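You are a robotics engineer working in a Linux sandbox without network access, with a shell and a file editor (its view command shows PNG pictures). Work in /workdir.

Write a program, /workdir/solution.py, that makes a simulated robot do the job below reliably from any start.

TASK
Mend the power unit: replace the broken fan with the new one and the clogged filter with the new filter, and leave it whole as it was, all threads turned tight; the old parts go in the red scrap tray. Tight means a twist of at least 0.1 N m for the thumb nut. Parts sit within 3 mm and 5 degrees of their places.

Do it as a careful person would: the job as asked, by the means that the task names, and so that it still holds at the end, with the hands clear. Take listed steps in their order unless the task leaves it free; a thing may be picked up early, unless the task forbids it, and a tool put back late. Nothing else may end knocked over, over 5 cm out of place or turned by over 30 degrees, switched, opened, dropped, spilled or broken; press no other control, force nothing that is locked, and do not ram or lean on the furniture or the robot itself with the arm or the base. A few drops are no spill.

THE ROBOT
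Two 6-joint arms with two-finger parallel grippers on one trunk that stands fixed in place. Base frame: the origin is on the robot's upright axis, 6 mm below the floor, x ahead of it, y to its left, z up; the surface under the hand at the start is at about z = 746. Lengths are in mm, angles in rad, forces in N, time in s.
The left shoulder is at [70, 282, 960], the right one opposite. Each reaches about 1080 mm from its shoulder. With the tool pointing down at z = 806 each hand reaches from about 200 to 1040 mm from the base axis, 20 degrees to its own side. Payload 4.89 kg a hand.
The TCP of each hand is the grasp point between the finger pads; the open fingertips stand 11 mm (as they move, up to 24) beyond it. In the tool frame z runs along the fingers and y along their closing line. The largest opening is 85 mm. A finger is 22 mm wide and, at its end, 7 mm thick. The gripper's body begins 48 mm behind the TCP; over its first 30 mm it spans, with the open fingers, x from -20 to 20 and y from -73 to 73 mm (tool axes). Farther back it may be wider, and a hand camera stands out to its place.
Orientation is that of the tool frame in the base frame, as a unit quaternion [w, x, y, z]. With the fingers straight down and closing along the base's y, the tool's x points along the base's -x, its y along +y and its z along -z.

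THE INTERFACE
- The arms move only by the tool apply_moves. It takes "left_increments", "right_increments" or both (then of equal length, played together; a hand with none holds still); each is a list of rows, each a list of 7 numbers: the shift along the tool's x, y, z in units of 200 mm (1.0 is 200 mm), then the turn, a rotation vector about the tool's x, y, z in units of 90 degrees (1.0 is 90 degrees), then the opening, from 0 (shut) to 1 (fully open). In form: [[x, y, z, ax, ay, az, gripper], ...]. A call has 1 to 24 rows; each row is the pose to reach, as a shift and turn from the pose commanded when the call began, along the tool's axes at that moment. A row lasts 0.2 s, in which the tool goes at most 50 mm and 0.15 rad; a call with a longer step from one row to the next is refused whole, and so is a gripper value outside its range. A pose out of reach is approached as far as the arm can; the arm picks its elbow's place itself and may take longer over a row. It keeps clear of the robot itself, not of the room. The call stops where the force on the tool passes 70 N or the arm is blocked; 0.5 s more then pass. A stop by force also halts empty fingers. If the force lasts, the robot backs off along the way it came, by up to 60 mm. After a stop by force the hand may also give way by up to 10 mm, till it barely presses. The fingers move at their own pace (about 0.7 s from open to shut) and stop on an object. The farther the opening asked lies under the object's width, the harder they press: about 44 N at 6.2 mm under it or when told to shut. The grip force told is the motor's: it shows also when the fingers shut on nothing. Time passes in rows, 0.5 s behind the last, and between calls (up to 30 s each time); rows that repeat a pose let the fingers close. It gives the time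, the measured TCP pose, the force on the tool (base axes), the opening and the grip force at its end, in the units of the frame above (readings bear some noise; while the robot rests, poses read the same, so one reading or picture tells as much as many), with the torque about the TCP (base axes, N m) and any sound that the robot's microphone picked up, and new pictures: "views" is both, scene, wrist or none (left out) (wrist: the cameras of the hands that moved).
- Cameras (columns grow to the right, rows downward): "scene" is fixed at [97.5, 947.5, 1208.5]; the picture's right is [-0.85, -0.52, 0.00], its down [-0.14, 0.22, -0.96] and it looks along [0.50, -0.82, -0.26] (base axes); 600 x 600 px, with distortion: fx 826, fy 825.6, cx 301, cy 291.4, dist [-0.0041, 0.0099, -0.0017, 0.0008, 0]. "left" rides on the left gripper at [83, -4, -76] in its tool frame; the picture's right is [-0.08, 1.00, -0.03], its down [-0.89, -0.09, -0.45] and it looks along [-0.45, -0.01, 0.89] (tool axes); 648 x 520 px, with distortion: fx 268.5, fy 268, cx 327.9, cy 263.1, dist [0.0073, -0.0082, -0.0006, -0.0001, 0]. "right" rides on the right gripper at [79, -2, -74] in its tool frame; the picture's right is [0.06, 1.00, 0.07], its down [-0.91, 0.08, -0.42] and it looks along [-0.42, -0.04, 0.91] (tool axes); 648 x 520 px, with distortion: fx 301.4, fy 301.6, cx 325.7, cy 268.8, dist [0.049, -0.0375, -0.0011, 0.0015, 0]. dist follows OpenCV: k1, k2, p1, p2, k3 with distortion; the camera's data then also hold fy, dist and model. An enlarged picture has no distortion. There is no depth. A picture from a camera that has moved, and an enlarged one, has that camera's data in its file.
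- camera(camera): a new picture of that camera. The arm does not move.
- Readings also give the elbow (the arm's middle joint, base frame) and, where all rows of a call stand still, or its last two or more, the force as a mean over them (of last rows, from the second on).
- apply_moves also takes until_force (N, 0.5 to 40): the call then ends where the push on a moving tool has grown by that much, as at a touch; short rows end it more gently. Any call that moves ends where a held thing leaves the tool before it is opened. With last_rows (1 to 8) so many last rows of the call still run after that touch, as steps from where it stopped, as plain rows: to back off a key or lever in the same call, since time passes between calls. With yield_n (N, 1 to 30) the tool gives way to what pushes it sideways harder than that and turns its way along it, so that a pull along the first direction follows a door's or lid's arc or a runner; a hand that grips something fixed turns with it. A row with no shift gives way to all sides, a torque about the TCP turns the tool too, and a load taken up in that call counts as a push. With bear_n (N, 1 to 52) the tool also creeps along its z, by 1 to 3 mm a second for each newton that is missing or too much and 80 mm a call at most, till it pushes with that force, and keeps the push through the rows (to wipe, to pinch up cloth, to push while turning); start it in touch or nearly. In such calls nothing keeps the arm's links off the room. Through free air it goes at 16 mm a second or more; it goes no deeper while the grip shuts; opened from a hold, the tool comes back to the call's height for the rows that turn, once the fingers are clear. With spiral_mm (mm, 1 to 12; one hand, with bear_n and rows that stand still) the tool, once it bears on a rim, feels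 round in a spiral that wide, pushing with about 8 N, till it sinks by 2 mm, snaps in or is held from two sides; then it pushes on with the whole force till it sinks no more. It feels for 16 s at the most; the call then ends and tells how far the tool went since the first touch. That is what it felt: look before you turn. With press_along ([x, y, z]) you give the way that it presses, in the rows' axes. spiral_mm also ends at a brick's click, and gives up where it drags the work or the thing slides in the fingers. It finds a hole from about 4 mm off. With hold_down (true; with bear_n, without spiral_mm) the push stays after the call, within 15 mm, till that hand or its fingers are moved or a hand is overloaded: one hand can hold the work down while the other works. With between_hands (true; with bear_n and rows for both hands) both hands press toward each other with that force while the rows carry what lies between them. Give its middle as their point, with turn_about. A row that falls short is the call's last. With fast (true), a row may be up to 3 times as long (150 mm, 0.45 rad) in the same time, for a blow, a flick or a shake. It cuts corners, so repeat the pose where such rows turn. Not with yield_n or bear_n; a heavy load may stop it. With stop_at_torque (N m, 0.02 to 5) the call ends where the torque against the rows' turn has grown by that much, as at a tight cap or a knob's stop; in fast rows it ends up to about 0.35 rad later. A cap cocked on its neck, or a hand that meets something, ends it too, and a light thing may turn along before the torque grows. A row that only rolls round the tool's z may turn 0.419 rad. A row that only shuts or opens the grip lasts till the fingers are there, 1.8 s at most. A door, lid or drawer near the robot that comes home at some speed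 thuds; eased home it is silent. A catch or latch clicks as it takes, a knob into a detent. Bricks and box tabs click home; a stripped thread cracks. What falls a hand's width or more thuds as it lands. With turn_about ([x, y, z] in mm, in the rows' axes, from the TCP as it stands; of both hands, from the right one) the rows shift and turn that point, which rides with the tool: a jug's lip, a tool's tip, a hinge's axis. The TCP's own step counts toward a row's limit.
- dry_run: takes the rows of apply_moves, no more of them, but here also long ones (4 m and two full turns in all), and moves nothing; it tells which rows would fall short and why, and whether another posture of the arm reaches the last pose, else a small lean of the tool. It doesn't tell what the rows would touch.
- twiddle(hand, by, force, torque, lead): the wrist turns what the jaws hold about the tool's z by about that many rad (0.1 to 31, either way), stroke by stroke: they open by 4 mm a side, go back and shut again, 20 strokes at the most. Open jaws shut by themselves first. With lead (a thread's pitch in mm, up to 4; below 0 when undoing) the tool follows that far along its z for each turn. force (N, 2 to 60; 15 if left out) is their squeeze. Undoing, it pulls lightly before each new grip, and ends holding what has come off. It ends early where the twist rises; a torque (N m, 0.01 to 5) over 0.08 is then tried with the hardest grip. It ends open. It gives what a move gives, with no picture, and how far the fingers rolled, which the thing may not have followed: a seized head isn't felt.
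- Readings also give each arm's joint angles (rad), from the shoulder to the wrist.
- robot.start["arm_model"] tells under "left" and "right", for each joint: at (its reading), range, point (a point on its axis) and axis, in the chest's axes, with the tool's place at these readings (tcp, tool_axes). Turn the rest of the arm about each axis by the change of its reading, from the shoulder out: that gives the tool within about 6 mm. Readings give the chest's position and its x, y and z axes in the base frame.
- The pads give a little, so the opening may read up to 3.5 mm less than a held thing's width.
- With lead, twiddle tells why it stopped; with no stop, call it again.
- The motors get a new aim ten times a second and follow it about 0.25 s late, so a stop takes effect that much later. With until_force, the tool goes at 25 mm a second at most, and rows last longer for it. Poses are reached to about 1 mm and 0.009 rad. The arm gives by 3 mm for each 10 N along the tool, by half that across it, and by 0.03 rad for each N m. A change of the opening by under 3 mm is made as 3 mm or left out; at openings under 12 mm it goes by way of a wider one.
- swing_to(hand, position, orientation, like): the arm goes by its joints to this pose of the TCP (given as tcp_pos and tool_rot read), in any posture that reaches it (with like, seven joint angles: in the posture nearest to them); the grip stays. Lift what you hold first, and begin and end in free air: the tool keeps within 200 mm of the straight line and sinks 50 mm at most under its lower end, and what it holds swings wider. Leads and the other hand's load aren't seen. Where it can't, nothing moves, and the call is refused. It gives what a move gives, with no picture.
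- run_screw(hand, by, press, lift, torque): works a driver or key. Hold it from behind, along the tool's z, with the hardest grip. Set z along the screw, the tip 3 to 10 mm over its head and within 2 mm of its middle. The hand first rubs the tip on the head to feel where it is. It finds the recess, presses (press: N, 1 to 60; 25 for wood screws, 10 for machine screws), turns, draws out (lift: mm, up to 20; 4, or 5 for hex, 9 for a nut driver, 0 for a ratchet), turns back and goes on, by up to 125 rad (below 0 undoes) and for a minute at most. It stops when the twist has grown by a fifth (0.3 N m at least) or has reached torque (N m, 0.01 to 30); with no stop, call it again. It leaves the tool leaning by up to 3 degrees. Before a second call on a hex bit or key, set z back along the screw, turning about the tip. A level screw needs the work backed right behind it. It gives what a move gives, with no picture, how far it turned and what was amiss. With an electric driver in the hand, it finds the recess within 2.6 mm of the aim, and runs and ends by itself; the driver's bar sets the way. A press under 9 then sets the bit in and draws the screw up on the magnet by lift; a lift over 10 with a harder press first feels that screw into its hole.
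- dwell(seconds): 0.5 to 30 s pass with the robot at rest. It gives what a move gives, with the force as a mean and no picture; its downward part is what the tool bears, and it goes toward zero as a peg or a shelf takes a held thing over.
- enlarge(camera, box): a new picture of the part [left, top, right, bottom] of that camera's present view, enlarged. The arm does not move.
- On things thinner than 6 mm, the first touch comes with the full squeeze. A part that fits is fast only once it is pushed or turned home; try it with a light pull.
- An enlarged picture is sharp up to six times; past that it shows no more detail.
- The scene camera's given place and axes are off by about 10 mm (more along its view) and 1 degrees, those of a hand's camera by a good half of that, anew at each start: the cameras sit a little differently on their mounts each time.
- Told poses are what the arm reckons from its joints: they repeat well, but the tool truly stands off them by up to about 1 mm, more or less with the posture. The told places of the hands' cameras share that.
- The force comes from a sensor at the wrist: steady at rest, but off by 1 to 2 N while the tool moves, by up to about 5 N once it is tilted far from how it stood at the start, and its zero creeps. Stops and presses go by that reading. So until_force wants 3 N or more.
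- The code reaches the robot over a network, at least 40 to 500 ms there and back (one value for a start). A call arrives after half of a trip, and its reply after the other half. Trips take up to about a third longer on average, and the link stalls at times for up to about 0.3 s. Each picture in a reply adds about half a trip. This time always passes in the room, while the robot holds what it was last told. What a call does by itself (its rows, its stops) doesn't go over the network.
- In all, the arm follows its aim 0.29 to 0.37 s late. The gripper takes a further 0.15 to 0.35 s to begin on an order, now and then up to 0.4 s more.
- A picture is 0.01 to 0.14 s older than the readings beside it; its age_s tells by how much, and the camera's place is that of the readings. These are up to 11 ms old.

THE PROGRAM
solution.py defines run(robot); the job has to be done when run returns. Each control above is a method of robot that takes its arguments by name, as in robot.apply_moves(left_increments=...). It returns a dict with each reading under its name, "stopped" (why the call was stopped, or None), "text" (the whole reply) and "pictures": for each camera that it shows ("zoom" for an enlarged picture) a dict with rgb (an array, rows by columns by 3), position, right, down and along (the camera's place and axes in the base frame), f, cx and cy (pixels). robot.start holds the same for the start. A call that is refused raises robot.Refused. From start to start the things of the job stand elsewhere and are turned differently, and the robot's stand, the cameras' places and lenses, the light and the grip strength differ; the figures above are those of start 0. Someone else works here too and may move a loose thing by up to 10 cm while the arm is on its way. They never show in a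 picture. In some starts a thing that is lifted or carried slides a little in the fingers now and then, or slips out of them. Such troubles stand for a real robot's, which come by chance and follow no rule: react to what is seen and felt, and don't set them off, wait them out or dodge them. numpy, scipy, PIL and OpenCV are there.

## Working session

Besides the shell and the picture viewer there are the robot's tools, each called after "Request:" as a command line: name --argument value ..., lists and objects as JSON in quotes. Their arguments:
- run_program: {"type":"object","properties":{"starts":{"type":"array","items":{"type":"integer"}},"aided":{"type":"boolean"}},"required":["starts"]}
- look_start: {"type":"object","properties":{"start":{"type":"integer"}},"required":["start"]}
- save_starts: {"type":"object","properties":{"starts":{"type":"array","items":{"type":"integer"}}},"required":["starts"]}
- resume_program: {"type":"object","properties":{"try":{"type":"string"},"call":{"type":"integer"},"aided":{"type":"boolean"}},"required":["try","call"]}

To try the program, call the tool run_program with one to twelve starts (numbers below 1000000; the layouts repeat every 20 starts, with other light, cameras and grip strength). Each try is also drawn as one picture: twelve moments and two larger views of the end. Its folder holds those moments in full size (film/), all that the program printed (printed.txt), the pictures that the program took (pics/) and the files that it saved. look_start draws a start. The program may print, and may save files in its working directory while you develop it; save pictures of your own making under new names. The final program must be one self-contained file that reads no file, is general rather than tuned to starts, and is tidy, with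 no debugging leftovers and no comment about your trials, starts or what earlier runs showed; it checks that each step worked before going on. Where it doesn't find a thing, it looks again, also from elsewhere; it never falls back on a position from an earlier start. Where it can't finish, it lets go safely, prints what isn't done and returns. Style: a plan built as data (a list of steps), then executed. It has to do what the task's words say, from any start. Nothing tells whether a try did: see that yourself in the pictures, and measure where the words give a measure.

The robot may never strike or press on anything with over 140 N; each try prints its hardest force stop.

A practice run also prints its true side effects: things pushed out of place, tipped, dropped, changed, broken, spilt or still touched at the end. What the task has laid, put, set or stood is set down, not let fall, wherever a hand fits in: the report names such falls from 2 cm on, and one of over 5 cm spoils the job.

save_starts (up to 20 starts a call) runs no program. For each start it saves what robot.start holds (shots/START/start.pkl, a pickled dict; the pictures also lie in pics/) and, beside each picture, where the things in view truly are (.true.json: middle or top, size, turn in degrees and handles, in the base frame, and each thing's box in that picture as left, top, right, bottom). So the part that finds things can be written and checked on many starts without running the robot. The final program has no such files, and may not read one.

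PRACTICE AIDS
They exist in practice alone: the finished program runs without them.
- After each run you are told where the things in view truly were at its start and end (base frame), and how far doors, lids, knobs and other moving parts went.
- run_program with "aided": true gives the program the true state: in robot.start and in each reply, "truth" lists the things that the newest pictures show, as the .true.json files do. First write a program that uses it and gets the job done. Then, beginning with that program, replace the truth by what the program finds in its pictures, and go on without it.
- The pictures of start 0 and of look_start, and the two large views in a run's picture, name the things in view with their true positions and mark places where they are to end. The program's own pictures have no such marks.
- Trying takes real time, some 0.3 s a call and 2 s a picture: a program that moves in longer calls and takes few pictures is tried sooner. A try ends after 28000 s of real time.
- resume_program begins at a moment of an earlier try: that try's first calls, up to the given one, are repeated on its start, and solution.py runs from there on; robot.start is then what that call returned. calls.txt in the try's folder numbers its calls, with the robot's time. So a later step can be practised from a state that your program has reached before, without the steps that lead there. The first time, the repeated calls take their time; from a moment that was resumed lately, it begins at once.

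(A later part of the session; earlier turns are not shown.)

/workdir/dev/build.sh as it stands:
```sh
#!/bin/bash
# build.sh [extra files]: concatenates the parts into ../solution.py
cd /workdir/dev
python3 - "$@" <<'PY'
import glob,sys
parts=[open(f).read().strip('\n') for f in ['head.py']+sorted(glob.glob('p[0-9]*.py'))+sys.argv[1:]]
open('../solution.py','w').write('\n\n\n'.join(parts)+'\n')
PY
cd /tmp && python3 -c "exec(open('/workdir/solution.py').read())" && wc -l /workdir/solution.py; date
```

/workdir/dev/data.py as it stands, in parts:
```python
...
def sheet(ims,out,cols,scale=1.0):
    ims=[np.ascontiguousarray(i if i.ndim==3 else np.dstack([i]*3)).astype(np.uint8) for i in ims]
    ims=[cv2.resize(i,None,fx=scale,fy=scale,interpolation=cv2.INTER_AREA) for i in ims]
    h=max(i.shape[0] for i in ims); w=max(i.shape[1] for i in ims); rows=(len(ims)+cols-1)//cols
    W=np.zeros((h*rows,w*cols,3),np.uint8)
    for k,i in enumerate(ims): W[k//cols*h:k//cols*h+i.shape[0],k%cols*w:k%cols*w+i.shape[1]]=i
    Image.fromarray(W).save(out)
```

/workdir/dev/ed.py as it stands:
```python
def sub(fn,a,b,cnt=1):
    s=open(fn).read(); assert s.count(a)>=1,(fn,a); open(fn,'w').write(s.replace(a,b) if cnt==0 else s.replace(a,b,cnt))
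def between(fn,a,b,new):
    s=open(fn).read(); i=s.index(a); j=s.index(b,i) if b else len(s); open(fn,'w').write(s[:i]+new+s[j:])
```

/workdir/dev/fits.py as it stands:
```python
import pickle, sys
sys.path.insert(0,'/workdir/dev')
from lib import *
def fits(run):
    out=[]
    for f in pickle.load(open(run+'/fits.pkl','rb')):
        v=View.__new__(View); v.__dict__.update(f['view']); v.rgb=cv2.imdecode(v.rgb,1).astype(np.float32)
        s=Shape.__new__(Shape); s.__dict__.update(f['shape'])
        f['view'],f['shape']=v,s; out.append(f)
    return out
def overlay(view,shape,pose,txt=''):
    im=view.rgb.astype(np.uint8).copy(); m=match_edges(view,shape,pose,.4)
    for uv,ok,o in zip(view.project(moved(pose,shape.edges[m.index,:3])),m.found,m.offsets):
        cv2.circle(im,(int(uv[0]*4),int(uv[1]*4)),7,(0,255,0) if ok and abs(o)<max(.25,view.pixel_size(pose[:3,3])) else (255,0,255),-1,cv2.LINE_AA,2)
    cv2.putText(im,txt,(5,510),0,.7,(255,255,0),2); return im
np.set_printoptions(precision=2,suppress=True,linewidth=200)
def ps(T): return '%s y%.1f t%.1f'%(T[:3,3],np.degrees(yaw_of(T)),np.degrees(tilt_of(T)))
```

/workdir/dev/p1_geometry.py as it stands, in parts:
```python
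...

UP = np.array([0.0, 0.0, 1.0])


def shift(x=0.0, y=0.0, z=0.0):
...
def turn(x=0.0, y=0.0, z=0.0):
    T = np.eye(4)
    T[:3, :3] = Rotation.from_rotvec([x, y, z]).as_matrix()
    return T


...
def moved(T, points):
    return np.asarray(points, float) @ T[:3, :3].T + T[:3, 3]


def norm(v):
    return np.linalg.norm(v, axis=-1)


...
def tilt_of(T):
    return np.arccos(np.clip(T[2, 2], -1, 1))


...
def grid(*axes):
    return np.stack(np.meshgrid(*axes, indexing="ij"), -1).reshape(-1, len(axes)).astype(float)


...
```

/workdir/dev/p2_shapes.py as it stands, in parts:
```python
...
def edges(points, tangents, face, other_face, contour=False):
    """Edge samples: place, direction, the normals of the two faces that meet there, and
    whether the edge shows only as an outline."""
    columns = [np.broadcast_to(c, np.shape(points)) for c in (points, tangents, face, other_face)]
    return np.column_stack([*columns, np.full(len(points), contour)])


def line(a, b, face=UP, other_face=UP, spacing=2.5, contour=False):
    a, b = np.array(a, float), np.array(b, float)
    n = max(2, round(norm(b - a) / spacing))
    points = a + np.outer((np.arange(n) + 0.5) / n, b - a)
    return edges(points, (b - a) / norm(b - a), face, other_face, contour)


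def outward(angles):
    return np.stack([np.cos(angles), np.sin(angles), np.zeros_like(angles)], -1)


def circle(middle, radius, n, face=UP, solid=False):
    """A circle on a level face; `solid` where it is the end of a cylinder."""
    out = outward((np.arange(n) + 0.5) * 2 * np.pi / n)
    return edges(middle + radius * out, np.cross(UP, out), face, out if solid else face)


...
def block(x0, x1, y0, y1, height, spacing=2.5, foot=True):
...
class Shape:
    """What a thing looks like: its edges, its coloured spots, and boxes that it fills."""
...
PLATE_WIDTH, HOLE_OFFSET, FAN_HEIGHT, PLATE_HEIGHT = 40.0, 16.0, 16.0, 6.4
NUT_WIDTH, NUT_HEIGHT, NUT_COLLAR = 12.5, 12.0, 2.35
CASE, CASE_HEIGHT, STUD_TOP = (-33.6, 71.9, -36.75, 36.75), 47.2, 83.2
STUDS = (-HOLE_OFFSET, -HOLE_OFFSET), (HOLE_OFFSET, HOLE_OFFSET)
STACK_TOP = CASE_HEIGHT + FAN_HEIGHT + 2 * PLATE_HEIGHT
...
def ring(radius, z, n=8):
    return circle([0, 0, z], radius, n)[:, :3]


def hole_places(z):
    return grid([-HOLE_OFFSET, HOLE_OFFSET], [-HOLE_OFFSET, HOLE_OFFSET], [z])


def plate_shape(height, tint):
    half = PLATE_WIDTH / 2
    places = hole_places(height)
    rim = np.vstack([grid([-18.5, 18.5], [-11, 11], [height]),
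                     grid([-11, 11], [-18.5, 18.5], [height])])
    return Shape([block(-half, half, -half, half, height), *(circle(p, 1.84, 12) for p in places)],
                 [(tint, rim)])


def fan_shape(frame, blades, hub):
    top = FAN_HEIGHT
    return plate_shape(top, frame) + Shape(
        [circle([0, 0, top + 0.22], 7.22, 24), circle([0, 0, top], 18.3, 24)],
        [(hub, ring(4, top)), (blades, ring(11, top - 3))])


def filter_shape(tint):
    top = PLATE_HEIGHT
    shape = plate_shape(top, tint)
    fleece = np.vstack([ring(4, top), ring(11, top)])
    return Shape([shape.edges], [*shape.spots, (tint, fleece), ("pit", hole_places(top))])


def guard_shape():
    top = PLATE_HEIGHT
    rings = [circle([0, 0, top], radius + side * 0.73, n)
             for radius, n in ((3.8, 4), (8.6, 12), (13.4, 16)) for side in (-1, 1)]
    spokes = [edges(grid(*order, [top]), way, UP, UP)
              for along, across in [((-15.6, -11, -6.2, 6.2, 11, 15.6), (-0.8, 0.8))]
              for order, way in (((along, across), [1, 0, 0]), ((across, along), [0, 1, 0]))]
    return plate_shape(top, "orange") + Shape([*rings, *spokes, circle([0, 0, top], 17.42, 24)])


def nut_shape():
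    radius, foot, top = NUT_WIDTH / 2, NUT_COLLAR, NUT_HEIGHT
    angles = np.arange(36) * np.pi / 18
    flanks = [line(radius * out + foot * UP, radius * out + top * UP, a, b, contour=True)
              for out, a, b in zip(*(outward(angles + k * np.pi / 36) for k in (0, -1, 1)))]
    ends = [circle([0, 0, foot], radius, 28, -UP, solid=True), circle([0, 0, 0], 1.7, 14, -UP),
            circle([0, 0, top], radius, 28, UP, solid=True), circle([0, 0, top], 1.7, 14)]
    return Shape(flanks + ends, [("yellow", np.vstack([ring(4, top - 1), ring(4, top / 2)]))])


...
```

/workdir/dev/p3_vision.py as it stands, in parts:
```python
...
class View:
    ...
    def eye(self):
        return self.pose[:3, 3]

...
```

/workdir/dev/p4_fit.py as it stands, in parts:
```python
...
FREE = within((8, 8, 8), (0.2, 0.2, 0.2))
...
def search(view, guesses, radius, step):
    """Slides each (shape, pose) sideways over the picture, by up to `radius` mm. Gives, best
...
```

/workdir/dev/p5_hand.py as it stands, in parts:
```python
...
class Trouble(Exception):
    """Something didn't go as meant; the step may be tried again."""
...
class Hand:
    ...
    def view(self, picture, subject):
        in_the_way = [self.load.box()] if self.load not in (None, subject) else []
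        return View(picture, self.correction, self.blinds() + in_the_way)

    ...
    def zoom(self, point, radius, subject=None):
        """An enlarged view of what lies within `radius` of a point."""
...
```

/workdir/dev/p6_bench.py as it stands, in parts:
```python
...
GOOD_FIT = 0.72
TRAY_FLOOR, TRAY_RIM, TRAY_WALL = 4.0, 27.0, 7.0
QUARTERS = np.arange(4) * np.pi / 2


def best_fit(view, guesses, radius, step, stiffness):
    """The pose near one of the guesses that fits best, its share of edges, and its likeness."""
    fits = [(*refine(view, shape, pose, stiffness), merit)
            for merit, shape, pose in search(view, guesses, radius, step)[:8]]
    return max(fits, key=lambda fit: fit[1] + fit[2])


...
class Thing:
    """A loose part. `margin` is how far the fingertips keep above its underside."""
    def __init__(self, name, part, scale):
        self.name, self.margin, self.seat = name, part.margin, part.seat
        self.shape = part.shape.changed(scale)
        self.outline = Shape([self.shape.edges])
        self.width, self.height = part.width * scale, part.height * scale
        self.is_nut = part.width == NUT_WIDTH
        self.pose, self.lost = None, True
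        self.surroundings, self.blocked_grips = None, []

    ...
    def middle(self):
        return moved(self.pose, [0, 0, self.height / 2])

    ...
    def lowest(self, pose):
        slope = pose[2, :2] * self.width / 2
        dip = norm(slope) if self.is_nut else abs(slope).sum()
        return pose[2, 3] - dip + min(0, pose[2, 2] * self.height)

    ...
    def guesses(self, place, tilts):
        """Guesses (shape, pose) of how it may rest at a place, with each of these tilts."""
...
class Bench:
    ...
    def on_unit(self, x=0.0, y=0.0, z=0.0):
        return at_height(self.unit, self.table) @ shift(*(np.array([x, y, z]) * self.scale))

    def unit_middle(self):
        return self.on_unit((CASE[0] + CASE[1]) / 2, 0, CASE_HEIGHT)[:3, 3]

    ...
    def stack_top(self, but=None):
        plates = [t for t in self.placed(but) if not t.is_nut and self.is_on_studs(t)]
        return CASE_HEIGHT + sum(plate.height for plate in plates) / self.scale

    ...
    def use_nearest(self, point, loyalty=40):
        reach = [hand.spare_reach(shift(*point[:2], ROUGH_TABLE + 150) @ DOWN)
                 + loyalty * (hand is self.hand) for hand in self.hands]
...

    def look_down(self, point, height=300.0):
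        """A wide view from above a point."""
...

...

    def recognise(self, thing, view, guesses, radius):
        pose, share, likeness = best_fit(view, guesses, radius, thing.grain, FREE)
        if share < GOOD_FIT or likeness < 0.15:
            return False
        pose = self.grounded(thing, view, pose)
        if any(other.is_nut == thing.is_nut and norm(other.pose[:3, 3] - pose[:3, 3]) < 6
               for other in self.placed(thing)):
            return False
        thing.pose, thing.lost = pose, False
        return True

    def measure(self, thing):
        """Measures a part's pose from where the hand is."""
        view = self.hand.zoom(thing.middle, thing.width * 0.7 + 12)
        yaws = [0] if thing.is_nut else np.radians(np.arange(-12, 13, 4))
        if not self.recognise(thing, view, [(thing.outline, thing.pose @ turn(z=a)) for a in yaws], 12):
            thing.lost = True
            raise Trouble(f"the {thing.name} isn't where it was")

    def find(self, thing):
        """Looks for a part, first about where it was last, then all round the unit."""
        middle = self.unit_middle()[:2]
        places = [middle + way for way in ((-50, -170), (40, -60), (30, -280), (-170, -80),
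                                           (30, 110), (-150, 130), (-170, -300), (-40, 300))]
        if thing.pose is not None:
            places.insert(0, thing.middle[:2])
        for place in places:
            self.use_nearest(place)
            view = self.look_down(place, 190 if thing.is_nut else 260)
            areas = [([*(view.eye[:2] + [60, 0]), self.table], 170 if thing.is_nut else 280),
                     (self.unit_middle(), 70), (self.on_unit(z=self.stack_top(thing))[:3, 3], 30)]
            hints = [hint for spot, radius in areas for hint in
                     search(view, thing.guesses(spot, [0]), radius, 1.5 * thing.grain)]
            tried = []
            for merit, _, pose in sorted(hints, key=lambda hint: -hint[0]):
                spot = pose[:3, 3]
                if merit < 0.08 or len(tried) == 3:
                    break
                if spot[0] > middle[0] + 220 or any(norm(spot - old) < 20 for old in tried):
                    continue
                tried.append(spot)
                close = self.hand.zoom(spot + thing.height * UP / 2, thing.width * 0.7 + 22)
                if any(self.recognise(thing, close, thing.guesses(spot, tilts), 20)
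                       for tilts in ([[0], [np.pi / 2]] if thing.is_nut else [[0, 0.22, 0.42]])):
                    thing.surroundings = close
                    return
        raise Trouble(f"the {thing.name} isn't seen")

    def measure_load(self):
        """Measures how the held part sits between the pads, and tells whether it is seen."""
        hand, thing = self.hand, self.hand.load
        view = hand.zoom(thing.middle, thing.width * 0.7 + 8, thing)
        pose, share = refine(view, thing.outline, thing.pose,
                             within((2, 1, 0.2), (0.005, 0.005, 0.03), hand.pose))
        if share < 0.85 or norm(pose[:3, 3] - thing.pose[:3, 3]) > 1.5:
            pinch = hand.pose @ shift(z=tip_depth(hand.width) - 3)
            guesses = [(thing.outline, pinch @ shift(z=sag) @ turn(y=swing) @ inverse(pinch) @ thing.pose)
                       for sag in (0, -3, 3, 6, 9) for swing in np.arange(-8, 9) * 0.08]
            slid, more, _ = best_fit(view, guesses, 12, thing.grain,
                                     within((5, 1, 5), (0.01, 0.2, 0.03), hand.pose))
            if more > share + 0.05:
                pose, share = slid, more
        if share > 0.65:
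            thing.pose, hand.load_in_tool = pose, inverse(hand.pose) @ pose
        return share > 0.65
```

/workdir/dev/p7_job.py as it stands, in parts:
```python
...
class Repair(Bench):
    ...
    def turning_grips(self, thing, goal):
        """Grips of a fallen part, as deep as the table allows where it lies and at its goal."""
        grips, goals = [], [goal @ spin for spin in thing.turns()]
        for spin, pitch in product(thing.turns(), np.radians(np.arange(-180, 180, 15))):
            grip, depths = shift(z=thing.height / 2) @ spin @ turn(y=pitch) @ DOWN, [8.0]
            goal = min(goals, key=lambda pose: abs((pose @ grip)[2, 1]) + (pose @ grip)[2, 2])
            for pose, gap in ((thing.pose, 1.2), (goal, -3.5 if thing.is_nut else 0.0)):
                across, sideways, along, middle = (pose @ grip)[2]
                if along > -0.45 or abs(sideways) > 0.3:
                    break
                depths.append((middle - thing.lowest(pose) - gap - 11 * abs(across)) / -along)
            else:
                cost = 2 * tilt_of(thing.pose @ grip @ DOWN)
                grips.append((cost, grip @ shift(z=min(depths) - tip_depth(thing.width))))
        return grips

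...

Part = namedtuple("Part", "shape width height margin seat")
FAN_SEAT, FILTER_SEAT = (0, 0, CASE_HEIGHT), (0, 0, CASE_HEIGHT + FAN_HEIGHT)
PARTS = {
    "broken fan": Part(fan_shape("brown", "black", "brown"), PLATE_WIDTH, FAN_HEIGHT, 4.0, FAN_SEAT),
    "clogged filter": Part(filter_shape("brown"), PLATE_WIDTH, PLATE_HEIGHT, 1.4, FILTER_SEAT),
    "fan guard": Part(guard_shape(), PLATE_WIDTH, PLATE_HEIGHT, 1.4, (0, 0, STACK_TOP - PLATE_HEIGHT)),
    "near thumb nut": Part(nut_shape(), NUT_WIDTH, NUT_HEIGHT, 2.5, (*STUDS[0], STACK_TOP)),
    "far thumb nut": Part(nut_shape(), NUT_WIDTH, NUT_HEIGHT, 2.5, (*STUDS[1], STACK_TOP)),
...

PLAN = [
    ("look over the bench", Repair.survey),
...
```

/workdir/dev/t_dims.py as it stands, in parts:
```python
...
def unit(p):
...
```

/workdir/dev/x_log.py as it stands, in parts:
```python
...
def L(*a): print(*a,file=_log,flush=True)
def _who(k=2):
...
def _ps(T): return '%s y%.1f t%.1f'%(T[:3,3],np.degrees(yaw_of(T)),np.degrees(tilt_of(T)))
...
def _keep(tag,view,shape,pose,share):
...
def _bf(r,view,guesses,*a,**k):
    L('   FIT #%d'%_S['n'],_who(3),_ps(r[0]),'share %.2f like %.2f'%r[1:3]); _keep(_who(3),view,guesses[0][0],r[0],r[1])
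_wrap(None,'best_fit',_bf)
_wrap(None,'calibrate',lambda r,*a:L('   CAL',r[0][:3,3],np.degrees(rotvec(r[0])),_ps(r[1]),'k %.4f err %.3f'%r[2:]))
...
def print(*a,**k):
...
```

```bash
cd /workdir/dev
python3 - <<'E'
from ed import *
sub('p7_job.py','''                depths.append((middle - thing.lowest(pose) - gap - 11 * abs(across)) / -along)
            else:
''','''                depths.append((middle - thing.lowest(pose) - gap - 11 * abs(across)) / -along)
            if len(depths) == 3 and min(depths) > 6.5 - thing.width / 2:
''')
between('p2_shapes.py','def plate_shape','def guard_shape','''def plate_shape(height, tint):
    half = PLATE_WIDTH / 2
    holes = [circle(place, 1.84, 12, face)
             for z, face in ((0, -UP), (height, UP)) for place in hole_places(z)]
    rim = np.vstack([grid([-18.5, 18.5], [-11, 11], [0, height]), grid([-half, half], [0], [height / 2])])
    return Shape([block(-half, half, -half, half, height), *holes],
                 [(tint, np.vstack([rim, rim[:, [1, 0, 2]]]))],
                 [([-half, -half, 0], [half, half, height])])


def fan_shape(frame, blades, hub):
    top, diagonals = FAN_HEIGHT, outward(QUARTERS + np.pi / 4)
    struts = [line(2 * out + side * np.cross(UP, out), 12 * out + side * np.cross(UP, out), -UP, -UP)
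              for out in diagonals for side in (-1, 1)]
    return plate_shape(top, frame) + Shape(
        [circle([0, 0, top + 0.22], 7.22, 24), circle([0, 0, top], 18.3, 24), *struts],
        [(hub, ring(4, top)), (blades, np.vstack([ring(11, top), 5 * outward(QUARTERS)]))])


def filter_shape(tint):
    faces = 0, PLATE_HEIGHT
    fleece = np.vstack([ring(radius, z) for radius in (4, 11) for z in faces])
    shape = plate_shape(PLATE_HEIGHT, tint)
    shape.spots += [(tint, fleece), ("pit", np.vstack([hole_places(z) for z in faces]))]
    return shape


''')
sub('p2_shapes.py','''    ends = [circle([0, 0, foot], radius, 28, -UP, solid=True), circle([0, 0, 0], 1.7, 14, -UP),
            circle([0, 0, top], radius, 28, UP, solid=True), circle([0, 0, top], 1.7, 14)]
''','''    out = outward(angles[::2])
    ends = [edges(3.9 * out, np.cross(UP, out), -UP, (out - UP) / np.sqrt(2)),
            circle([0, 0, foot], radius, 28, -UP, solid=True), circle([0, 0, 0], 1.7, 14, -UP),
            circle([0, 0, top], radius, 28, UP, solid=True), circle([0, 0, top], 1.7, 14)]
''')
sub('p6_bench.py','QUARTERS = np.arange(4) * np.pi / 2\n','')
sub('p1_geometry.py','UP = np.array([0.0, 0.0, 1.0])\n','UP = np.array([0.0, 0.0, 1.0])\nQUARTERS = np.arange(4) * np.pi / 2\n')
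E
cat > /tmp/t.py <<'E'
import sys; sys.path.insert(0,'/workdir/dev')
from fits import *
import time
from data import sheet
ims=[]
k=1.18
for f in fits('/workdir/runs/013_start135'):
    if f['tag'] in ('m','far'):
        n=f['n']; name='new fan' if n<100 else 'near thumb nut' if n<163 else 'new filter'
        t=Thing(name,PARTS[name],k); t.pose=f['pose']; spot=np.array([*t.middle[:2]+[4,-3],739.1]); v=f['view']
        fam=[[0],[np.pi/2],[np.pi]] if t.is_nut else [[0,.22,.42],[.65,.9,1.15],[np.pi/2],[np.pi,np.pi-.3]]
        t0=time.time(); r=[best_fit(v,t.guesses(spot,x),20,t.grain,FREE) for x in fam]
        print(n,name,' | '.join('t%.0f s%.2f m%.2f'%(np.degrees(tilt_of(p)),s,m) for p,s,m in r),'%.1fs'%(time.time()-t0),end=' ')
        p,s,m=max(r,key=lambda r:r[1]+r[2]); print('-> t%.0f'%np.degrees(tilt_of(p)),'low %.1f'%(t.lowest(p)-739.1))
        ims.append(overlay(v,t.shape,p,str(n)))
sheet([ims[i] for i in (2,3,4,6,7,8,9,10)],'/tmp/a.png',4,0.65)
E
grep CAL ../runs/013_start135/log.txt; python3 /tmp/t.py
```

```text
   CAL [ 2.5  2.  -9.8] [ 0.3 -0.4 -0.1] [654.2 -41.6 739.7] y-106.8 t0.0 k 1.1800 err 0.164
   CAL [ 3.8  0.6 -2.2] [-0.1  0.   0.7] [653.8 -41.5 739.1] y-106.7 t0.0 k 1.1816 err 0.151
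57 new fan t0 s0.98 m0.58 | t50 s0.32 m0.19 | t92 s0.18 m0.11 | t177 s0.37 m0.19 1.6s -> t0 low 0.2
72 new fan t28 s0.36 m0.14 | t67 s0.46 m0.45 | t90 s0.97 m0.44 | t165 s0.30 m0.26 1.3s -> t90 low -0.1
76 new fan t23 s0.29 m0.10 | t39 s0.42 m0.30 | t90 s0.95 m0.52 | t161 s0.40 m0.24 1.5s -> t90 low 0.0
90 new fan t0 s0.87 m0.10 | t70 s0.50 m0.26 | t93 s0.37 m0.17 | t180 s0.99 m0.52 1.4s -> t180 low 0.1
94 new fan t0 s0.85 m0.10 | t32 s0.53 m0.07 | t91 s0.48 m0.33 | t180 s0.95 m0.53 1.3s -> t180 low 0.1
97 new fan t0 s0.85 m0.09 | t30 s0.56 m0.07 | t89 s0.55 m0.21 | t180 s0.95 m0.52 1.3s -> t180 low 0.5
122 near thumb nut t0 s0.97 m0.70 | t89 s0.71 m0.50 | t180 s0.65 m0.40 0.4s -> t0 low 0.9
136 near thumb nut t4 s0.61 m0.45 | t91 s0.97 m0.59 | t168 s0.61 m0.39 0.3s -> t91 low 1.3
141 near thumb nut t6 s0.73 m0.34 | t90 s0.96 m0.53 | t176 s0.53 m0.27 0.4s -> t90 low 1.0
155 near thumb nut t0 s0.82 m0.61 | t92 s0.75 m0.42 | t180 s0.96 m0.63 0.3s -> t180 low 1.5
159 near thumb nut t0 s0.82 m0.64 | t96 s0.55 m0.36 | t180 s0.97 m0.56 0.3s -> t180 low 1.1
162 near thumb nut t1 s0.80 m0.63 | t88 s0.51 m0.36 | t179 s1.00 m0.54 0.3s -> t179 low 1.9
165 new filter t0 s0.97 m0.55 | t34 s0.34 m0.20 | t89 s0.19 m0.13 | t180 s0.97 m0.55 1.4s -> t180 low 0.6
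179 new filter t2 s0.45 m0.05 | t53 s0.64 m0.21 | t88 s0.35 m0.07 | t178 s0.45 m0.05 1.2s -> t53 low 2.5
184 new filter t27 s0.39 m0.24 | t85 s0.58 m0.18 | t90 s1.00 m0.46 | t164 s0.34 m0.19 1.3s -> t90 low 0.2
198 new filter t0 s0.96 m0.58 | t71 s0.29 m0.23 | t92 s0.20 m0.18 | t180 s0.96 m0.58 1.5s -> t180 low 0.1
202 new filter t0 s1.00 m0.63 | t39 s0.56 m0.48 | t90 s0.27 m0.18 | t180 s1.00 m0.63 1.2s -> t0 low 0.3
205 new filter t0 s1.00 m0.62 | t33 s0.67 m0.53 | t91 s0.47 m0.23 | t180 s1.00 m0.62 1.2s -> t0 low 0.2
```

View /tmp/a.png

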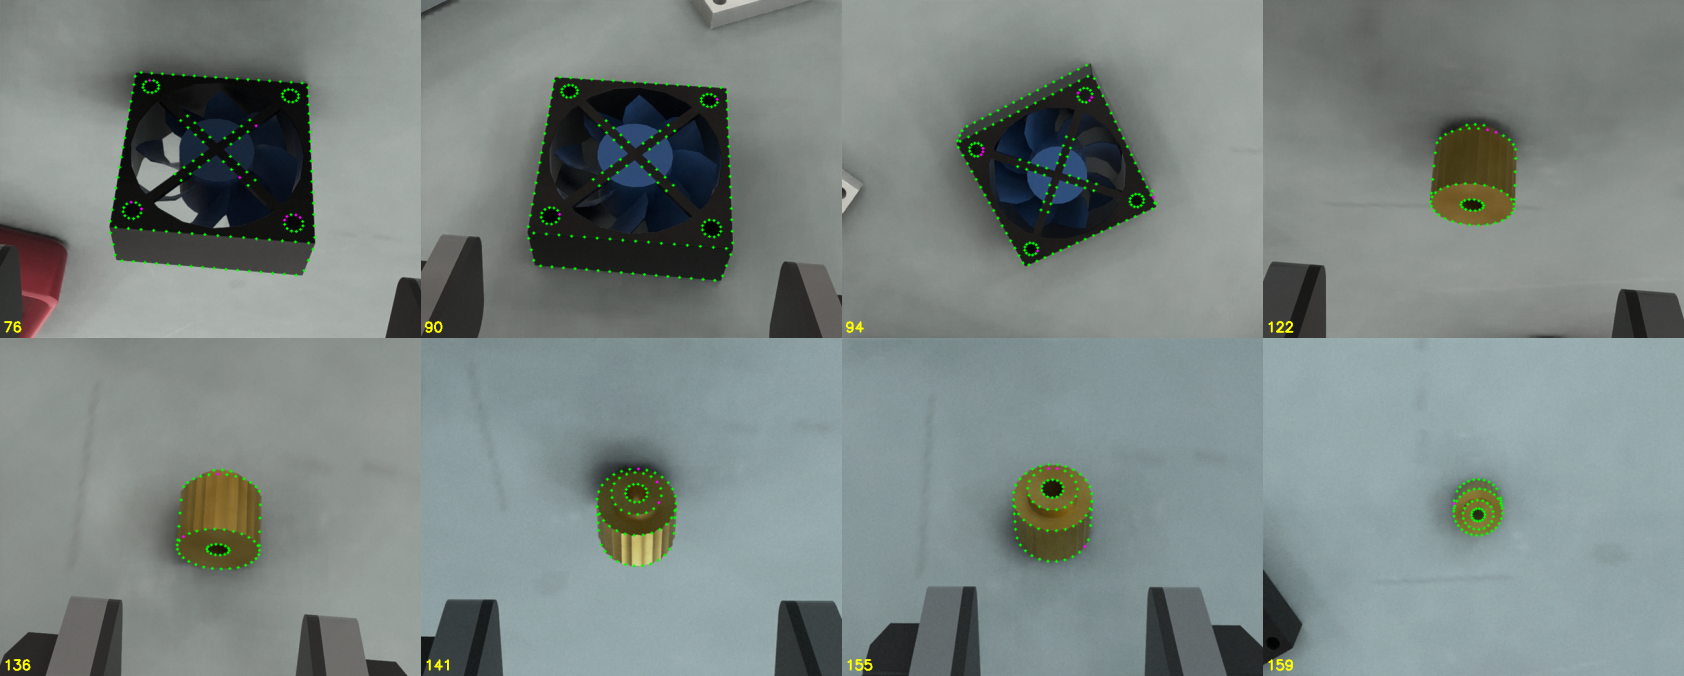

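```bash
cd /workdir/dev && python3 - <<'E'
from ed import *
sub('p6_bench.py','''    return max(fits, key=lambda fit: fit[1] + fit[2])
''','''    return max(fits, key=quality)
''')
sub('p6_bench.py','''def best_fit(''','''def quality(fit):
    _, share, likeness = fit
    return share + 0.6 * likeness


def best_fit(''')
sub('p6_bench.py','''        self.name, self.margin, self.seat = name, part.margin, part.seat
''','''        self.name, self.margin, self.seat, self.tilts = name, part.margin, part.seat, part.tilts
''')
between('p6_bench.py','    def recognise','        if share < GOOD_FIT or likeness','''    def recognise(self, thing, view, kinds_of_guess, radius):
        pose, share, likeness = max((best_fit(view, guesses, radius, thing.grain, FREE)
                                     for guesses in kinds_of_guess), key=quality)
''')
sub('p6_bench.py','''[(thing.outline, thing.pose @ turn(z=a)) for a in yaws], 12):''','''[[(thing.outline, thing.pose @ turn(z=a)) for a in yaws]], 12):''')
between('p6_bench.py','    def find(self','    def measure_load','''    def hints(self, thing, view):
        """The few places in a wide view, each at its support's height, that look most like a part."""
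        table = np.array([view.eye[0] + 60, view.eye[1], self.table])
        areas = [(table, 170 if thing.is_nut else 280), (self.unit_middle(), 70)]
        areas += [(self.on_unit(z=z)[:3, 3], 30) for z in (self.stack_top(thing), STUD_TOP)]
        tilts, found, places = [kind[0] for kind in thing.tilts], [], []
        for spot, radius in areas:
            for merit, _, pose in search(view, thing.guesses(spot, tilts), radius, 1.5 * thing.grain):
                found.append((-merit, *moved(pose, [0, 0, thing.height / 2])[:2], spot[2]))
        for row in np.array(sorted(found)):
            if (row[0] < -0.08 and row[1] < self.unit_middle()[0] + 220
                    and all(norm(row[1:] - old) > 20 for old in places)):
                places.append(row[1:])
        return places[:4]

    def find(self, thing):
        """Looks for a part, first about where it was last, then all round the unit."""
        middle = self.unit_middle()[:2]
        places = [middle + way for way in ((-50, -170), (40, -60), (30, -280), (-170, -80),
                                           (30, 110), (-150, 130), (-170, -300), (-40, 300))]
        if thing.pose is not None:
            places.insert(0, thing.middle[:2])
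        for place in places:
            self.use_nearest(place)
            for spot in self.hints(thing, self.look_down(place, 190 if thing.is_nut else 260)):
                close = self.hand.zoom(spot + thing.height * UP / 2, thing.width * 0.7 + 22)
                if self.recognise(thing, close, [thing.guesses(spot, kind) for kind in thing.tilts], 20):
                    thing.surroundings = close
                    return
        raise Trouble(f"the {thing.name} isn't seen")

''')
between('p7_job.py','Part = namedtuple','PLAN = [','''# The tilts at which a part may rest, by kind. Guard and filters are alike on both faces.
THIN = [(0, 0.22, 0.42), (0.9, 0.65, 1.15), (np.pi / 2,)]
THICK = THIN + [(np.pi, 2.85), (2.25, 2.5, 2.0)]
ROUND = [(0, 0.3), (np.pi / 2,), (np.pi,)]

Part = namedtuple("Part", "shape seat width height margin tilts")
FAN, FAN_SEAT = (PLATE_WIDTH, FAN_HEIGHT, 4.0, THICK), (0, 0, CASE_HEIGHT)
PLATE, FILTER_SEAT = (PLATE_WIDTH, PLATE_HEIGHT, 1.4, THIN), (0, 0, CASE_HEIGHT + FAN_HEIGHT)
NUT = NUT_WIDTH, NUT_HEIGHT, 2.5, ROUND
PARTS = {
    "broken fan": Part(fan_shape("brown", "black", "brown"), FAN_SEAT, *FAN),
    "clogged filter": Part(filter_shape("brown"), FILTER_SEAT, *PLATE),
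    "fan guard": Part(guard_shape(), (0, 0, STACK_TOP - PLATE_HEIGHT), *PLATE),
    "near thumb nut": Part(nut_shape(), (*STUDS[0], STACK_TOP), *NUT),
    "far thumb nut": Part(nut_shape(), (*STUDS[1], STACK_TOP), *NUT),
    "new fan": Part(fan_shape("black", "blue", "white"), FAN_SEAT, *FAN),
    "new filter": Part(filter_shape("white"), FILTER_SEAT, *PLATE),
}

''')
# logging: keep only the best fit of a recognise call
sub('x_log.py',"""    L('   FIT #%d'%_S['n'],_who(3),_ps(r[0]),'share %.2f like %.2f'%r[1:3]); _keep(_who(3),view,guesses[0][0],r[0],r[1])
""","""    if _fits and _fits[-1]['n']==_S['n'] and 'recog' in _who(3):
        if quality(r)<_S['q']: return
        _fits.pop()
    _S['q']=quality(r)
    L('   FIT #%d'%_S['n'],_who(3),_ps(r[0]),'share %.2f like %.2f'%r[1:3]); _keep(_who(3),view,guesses[0][0],r[0],r[1])
""")
E
./build.sh x_log.py
```

```text
1625 /workdir/solution.py
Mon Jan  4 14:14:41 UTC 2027
```

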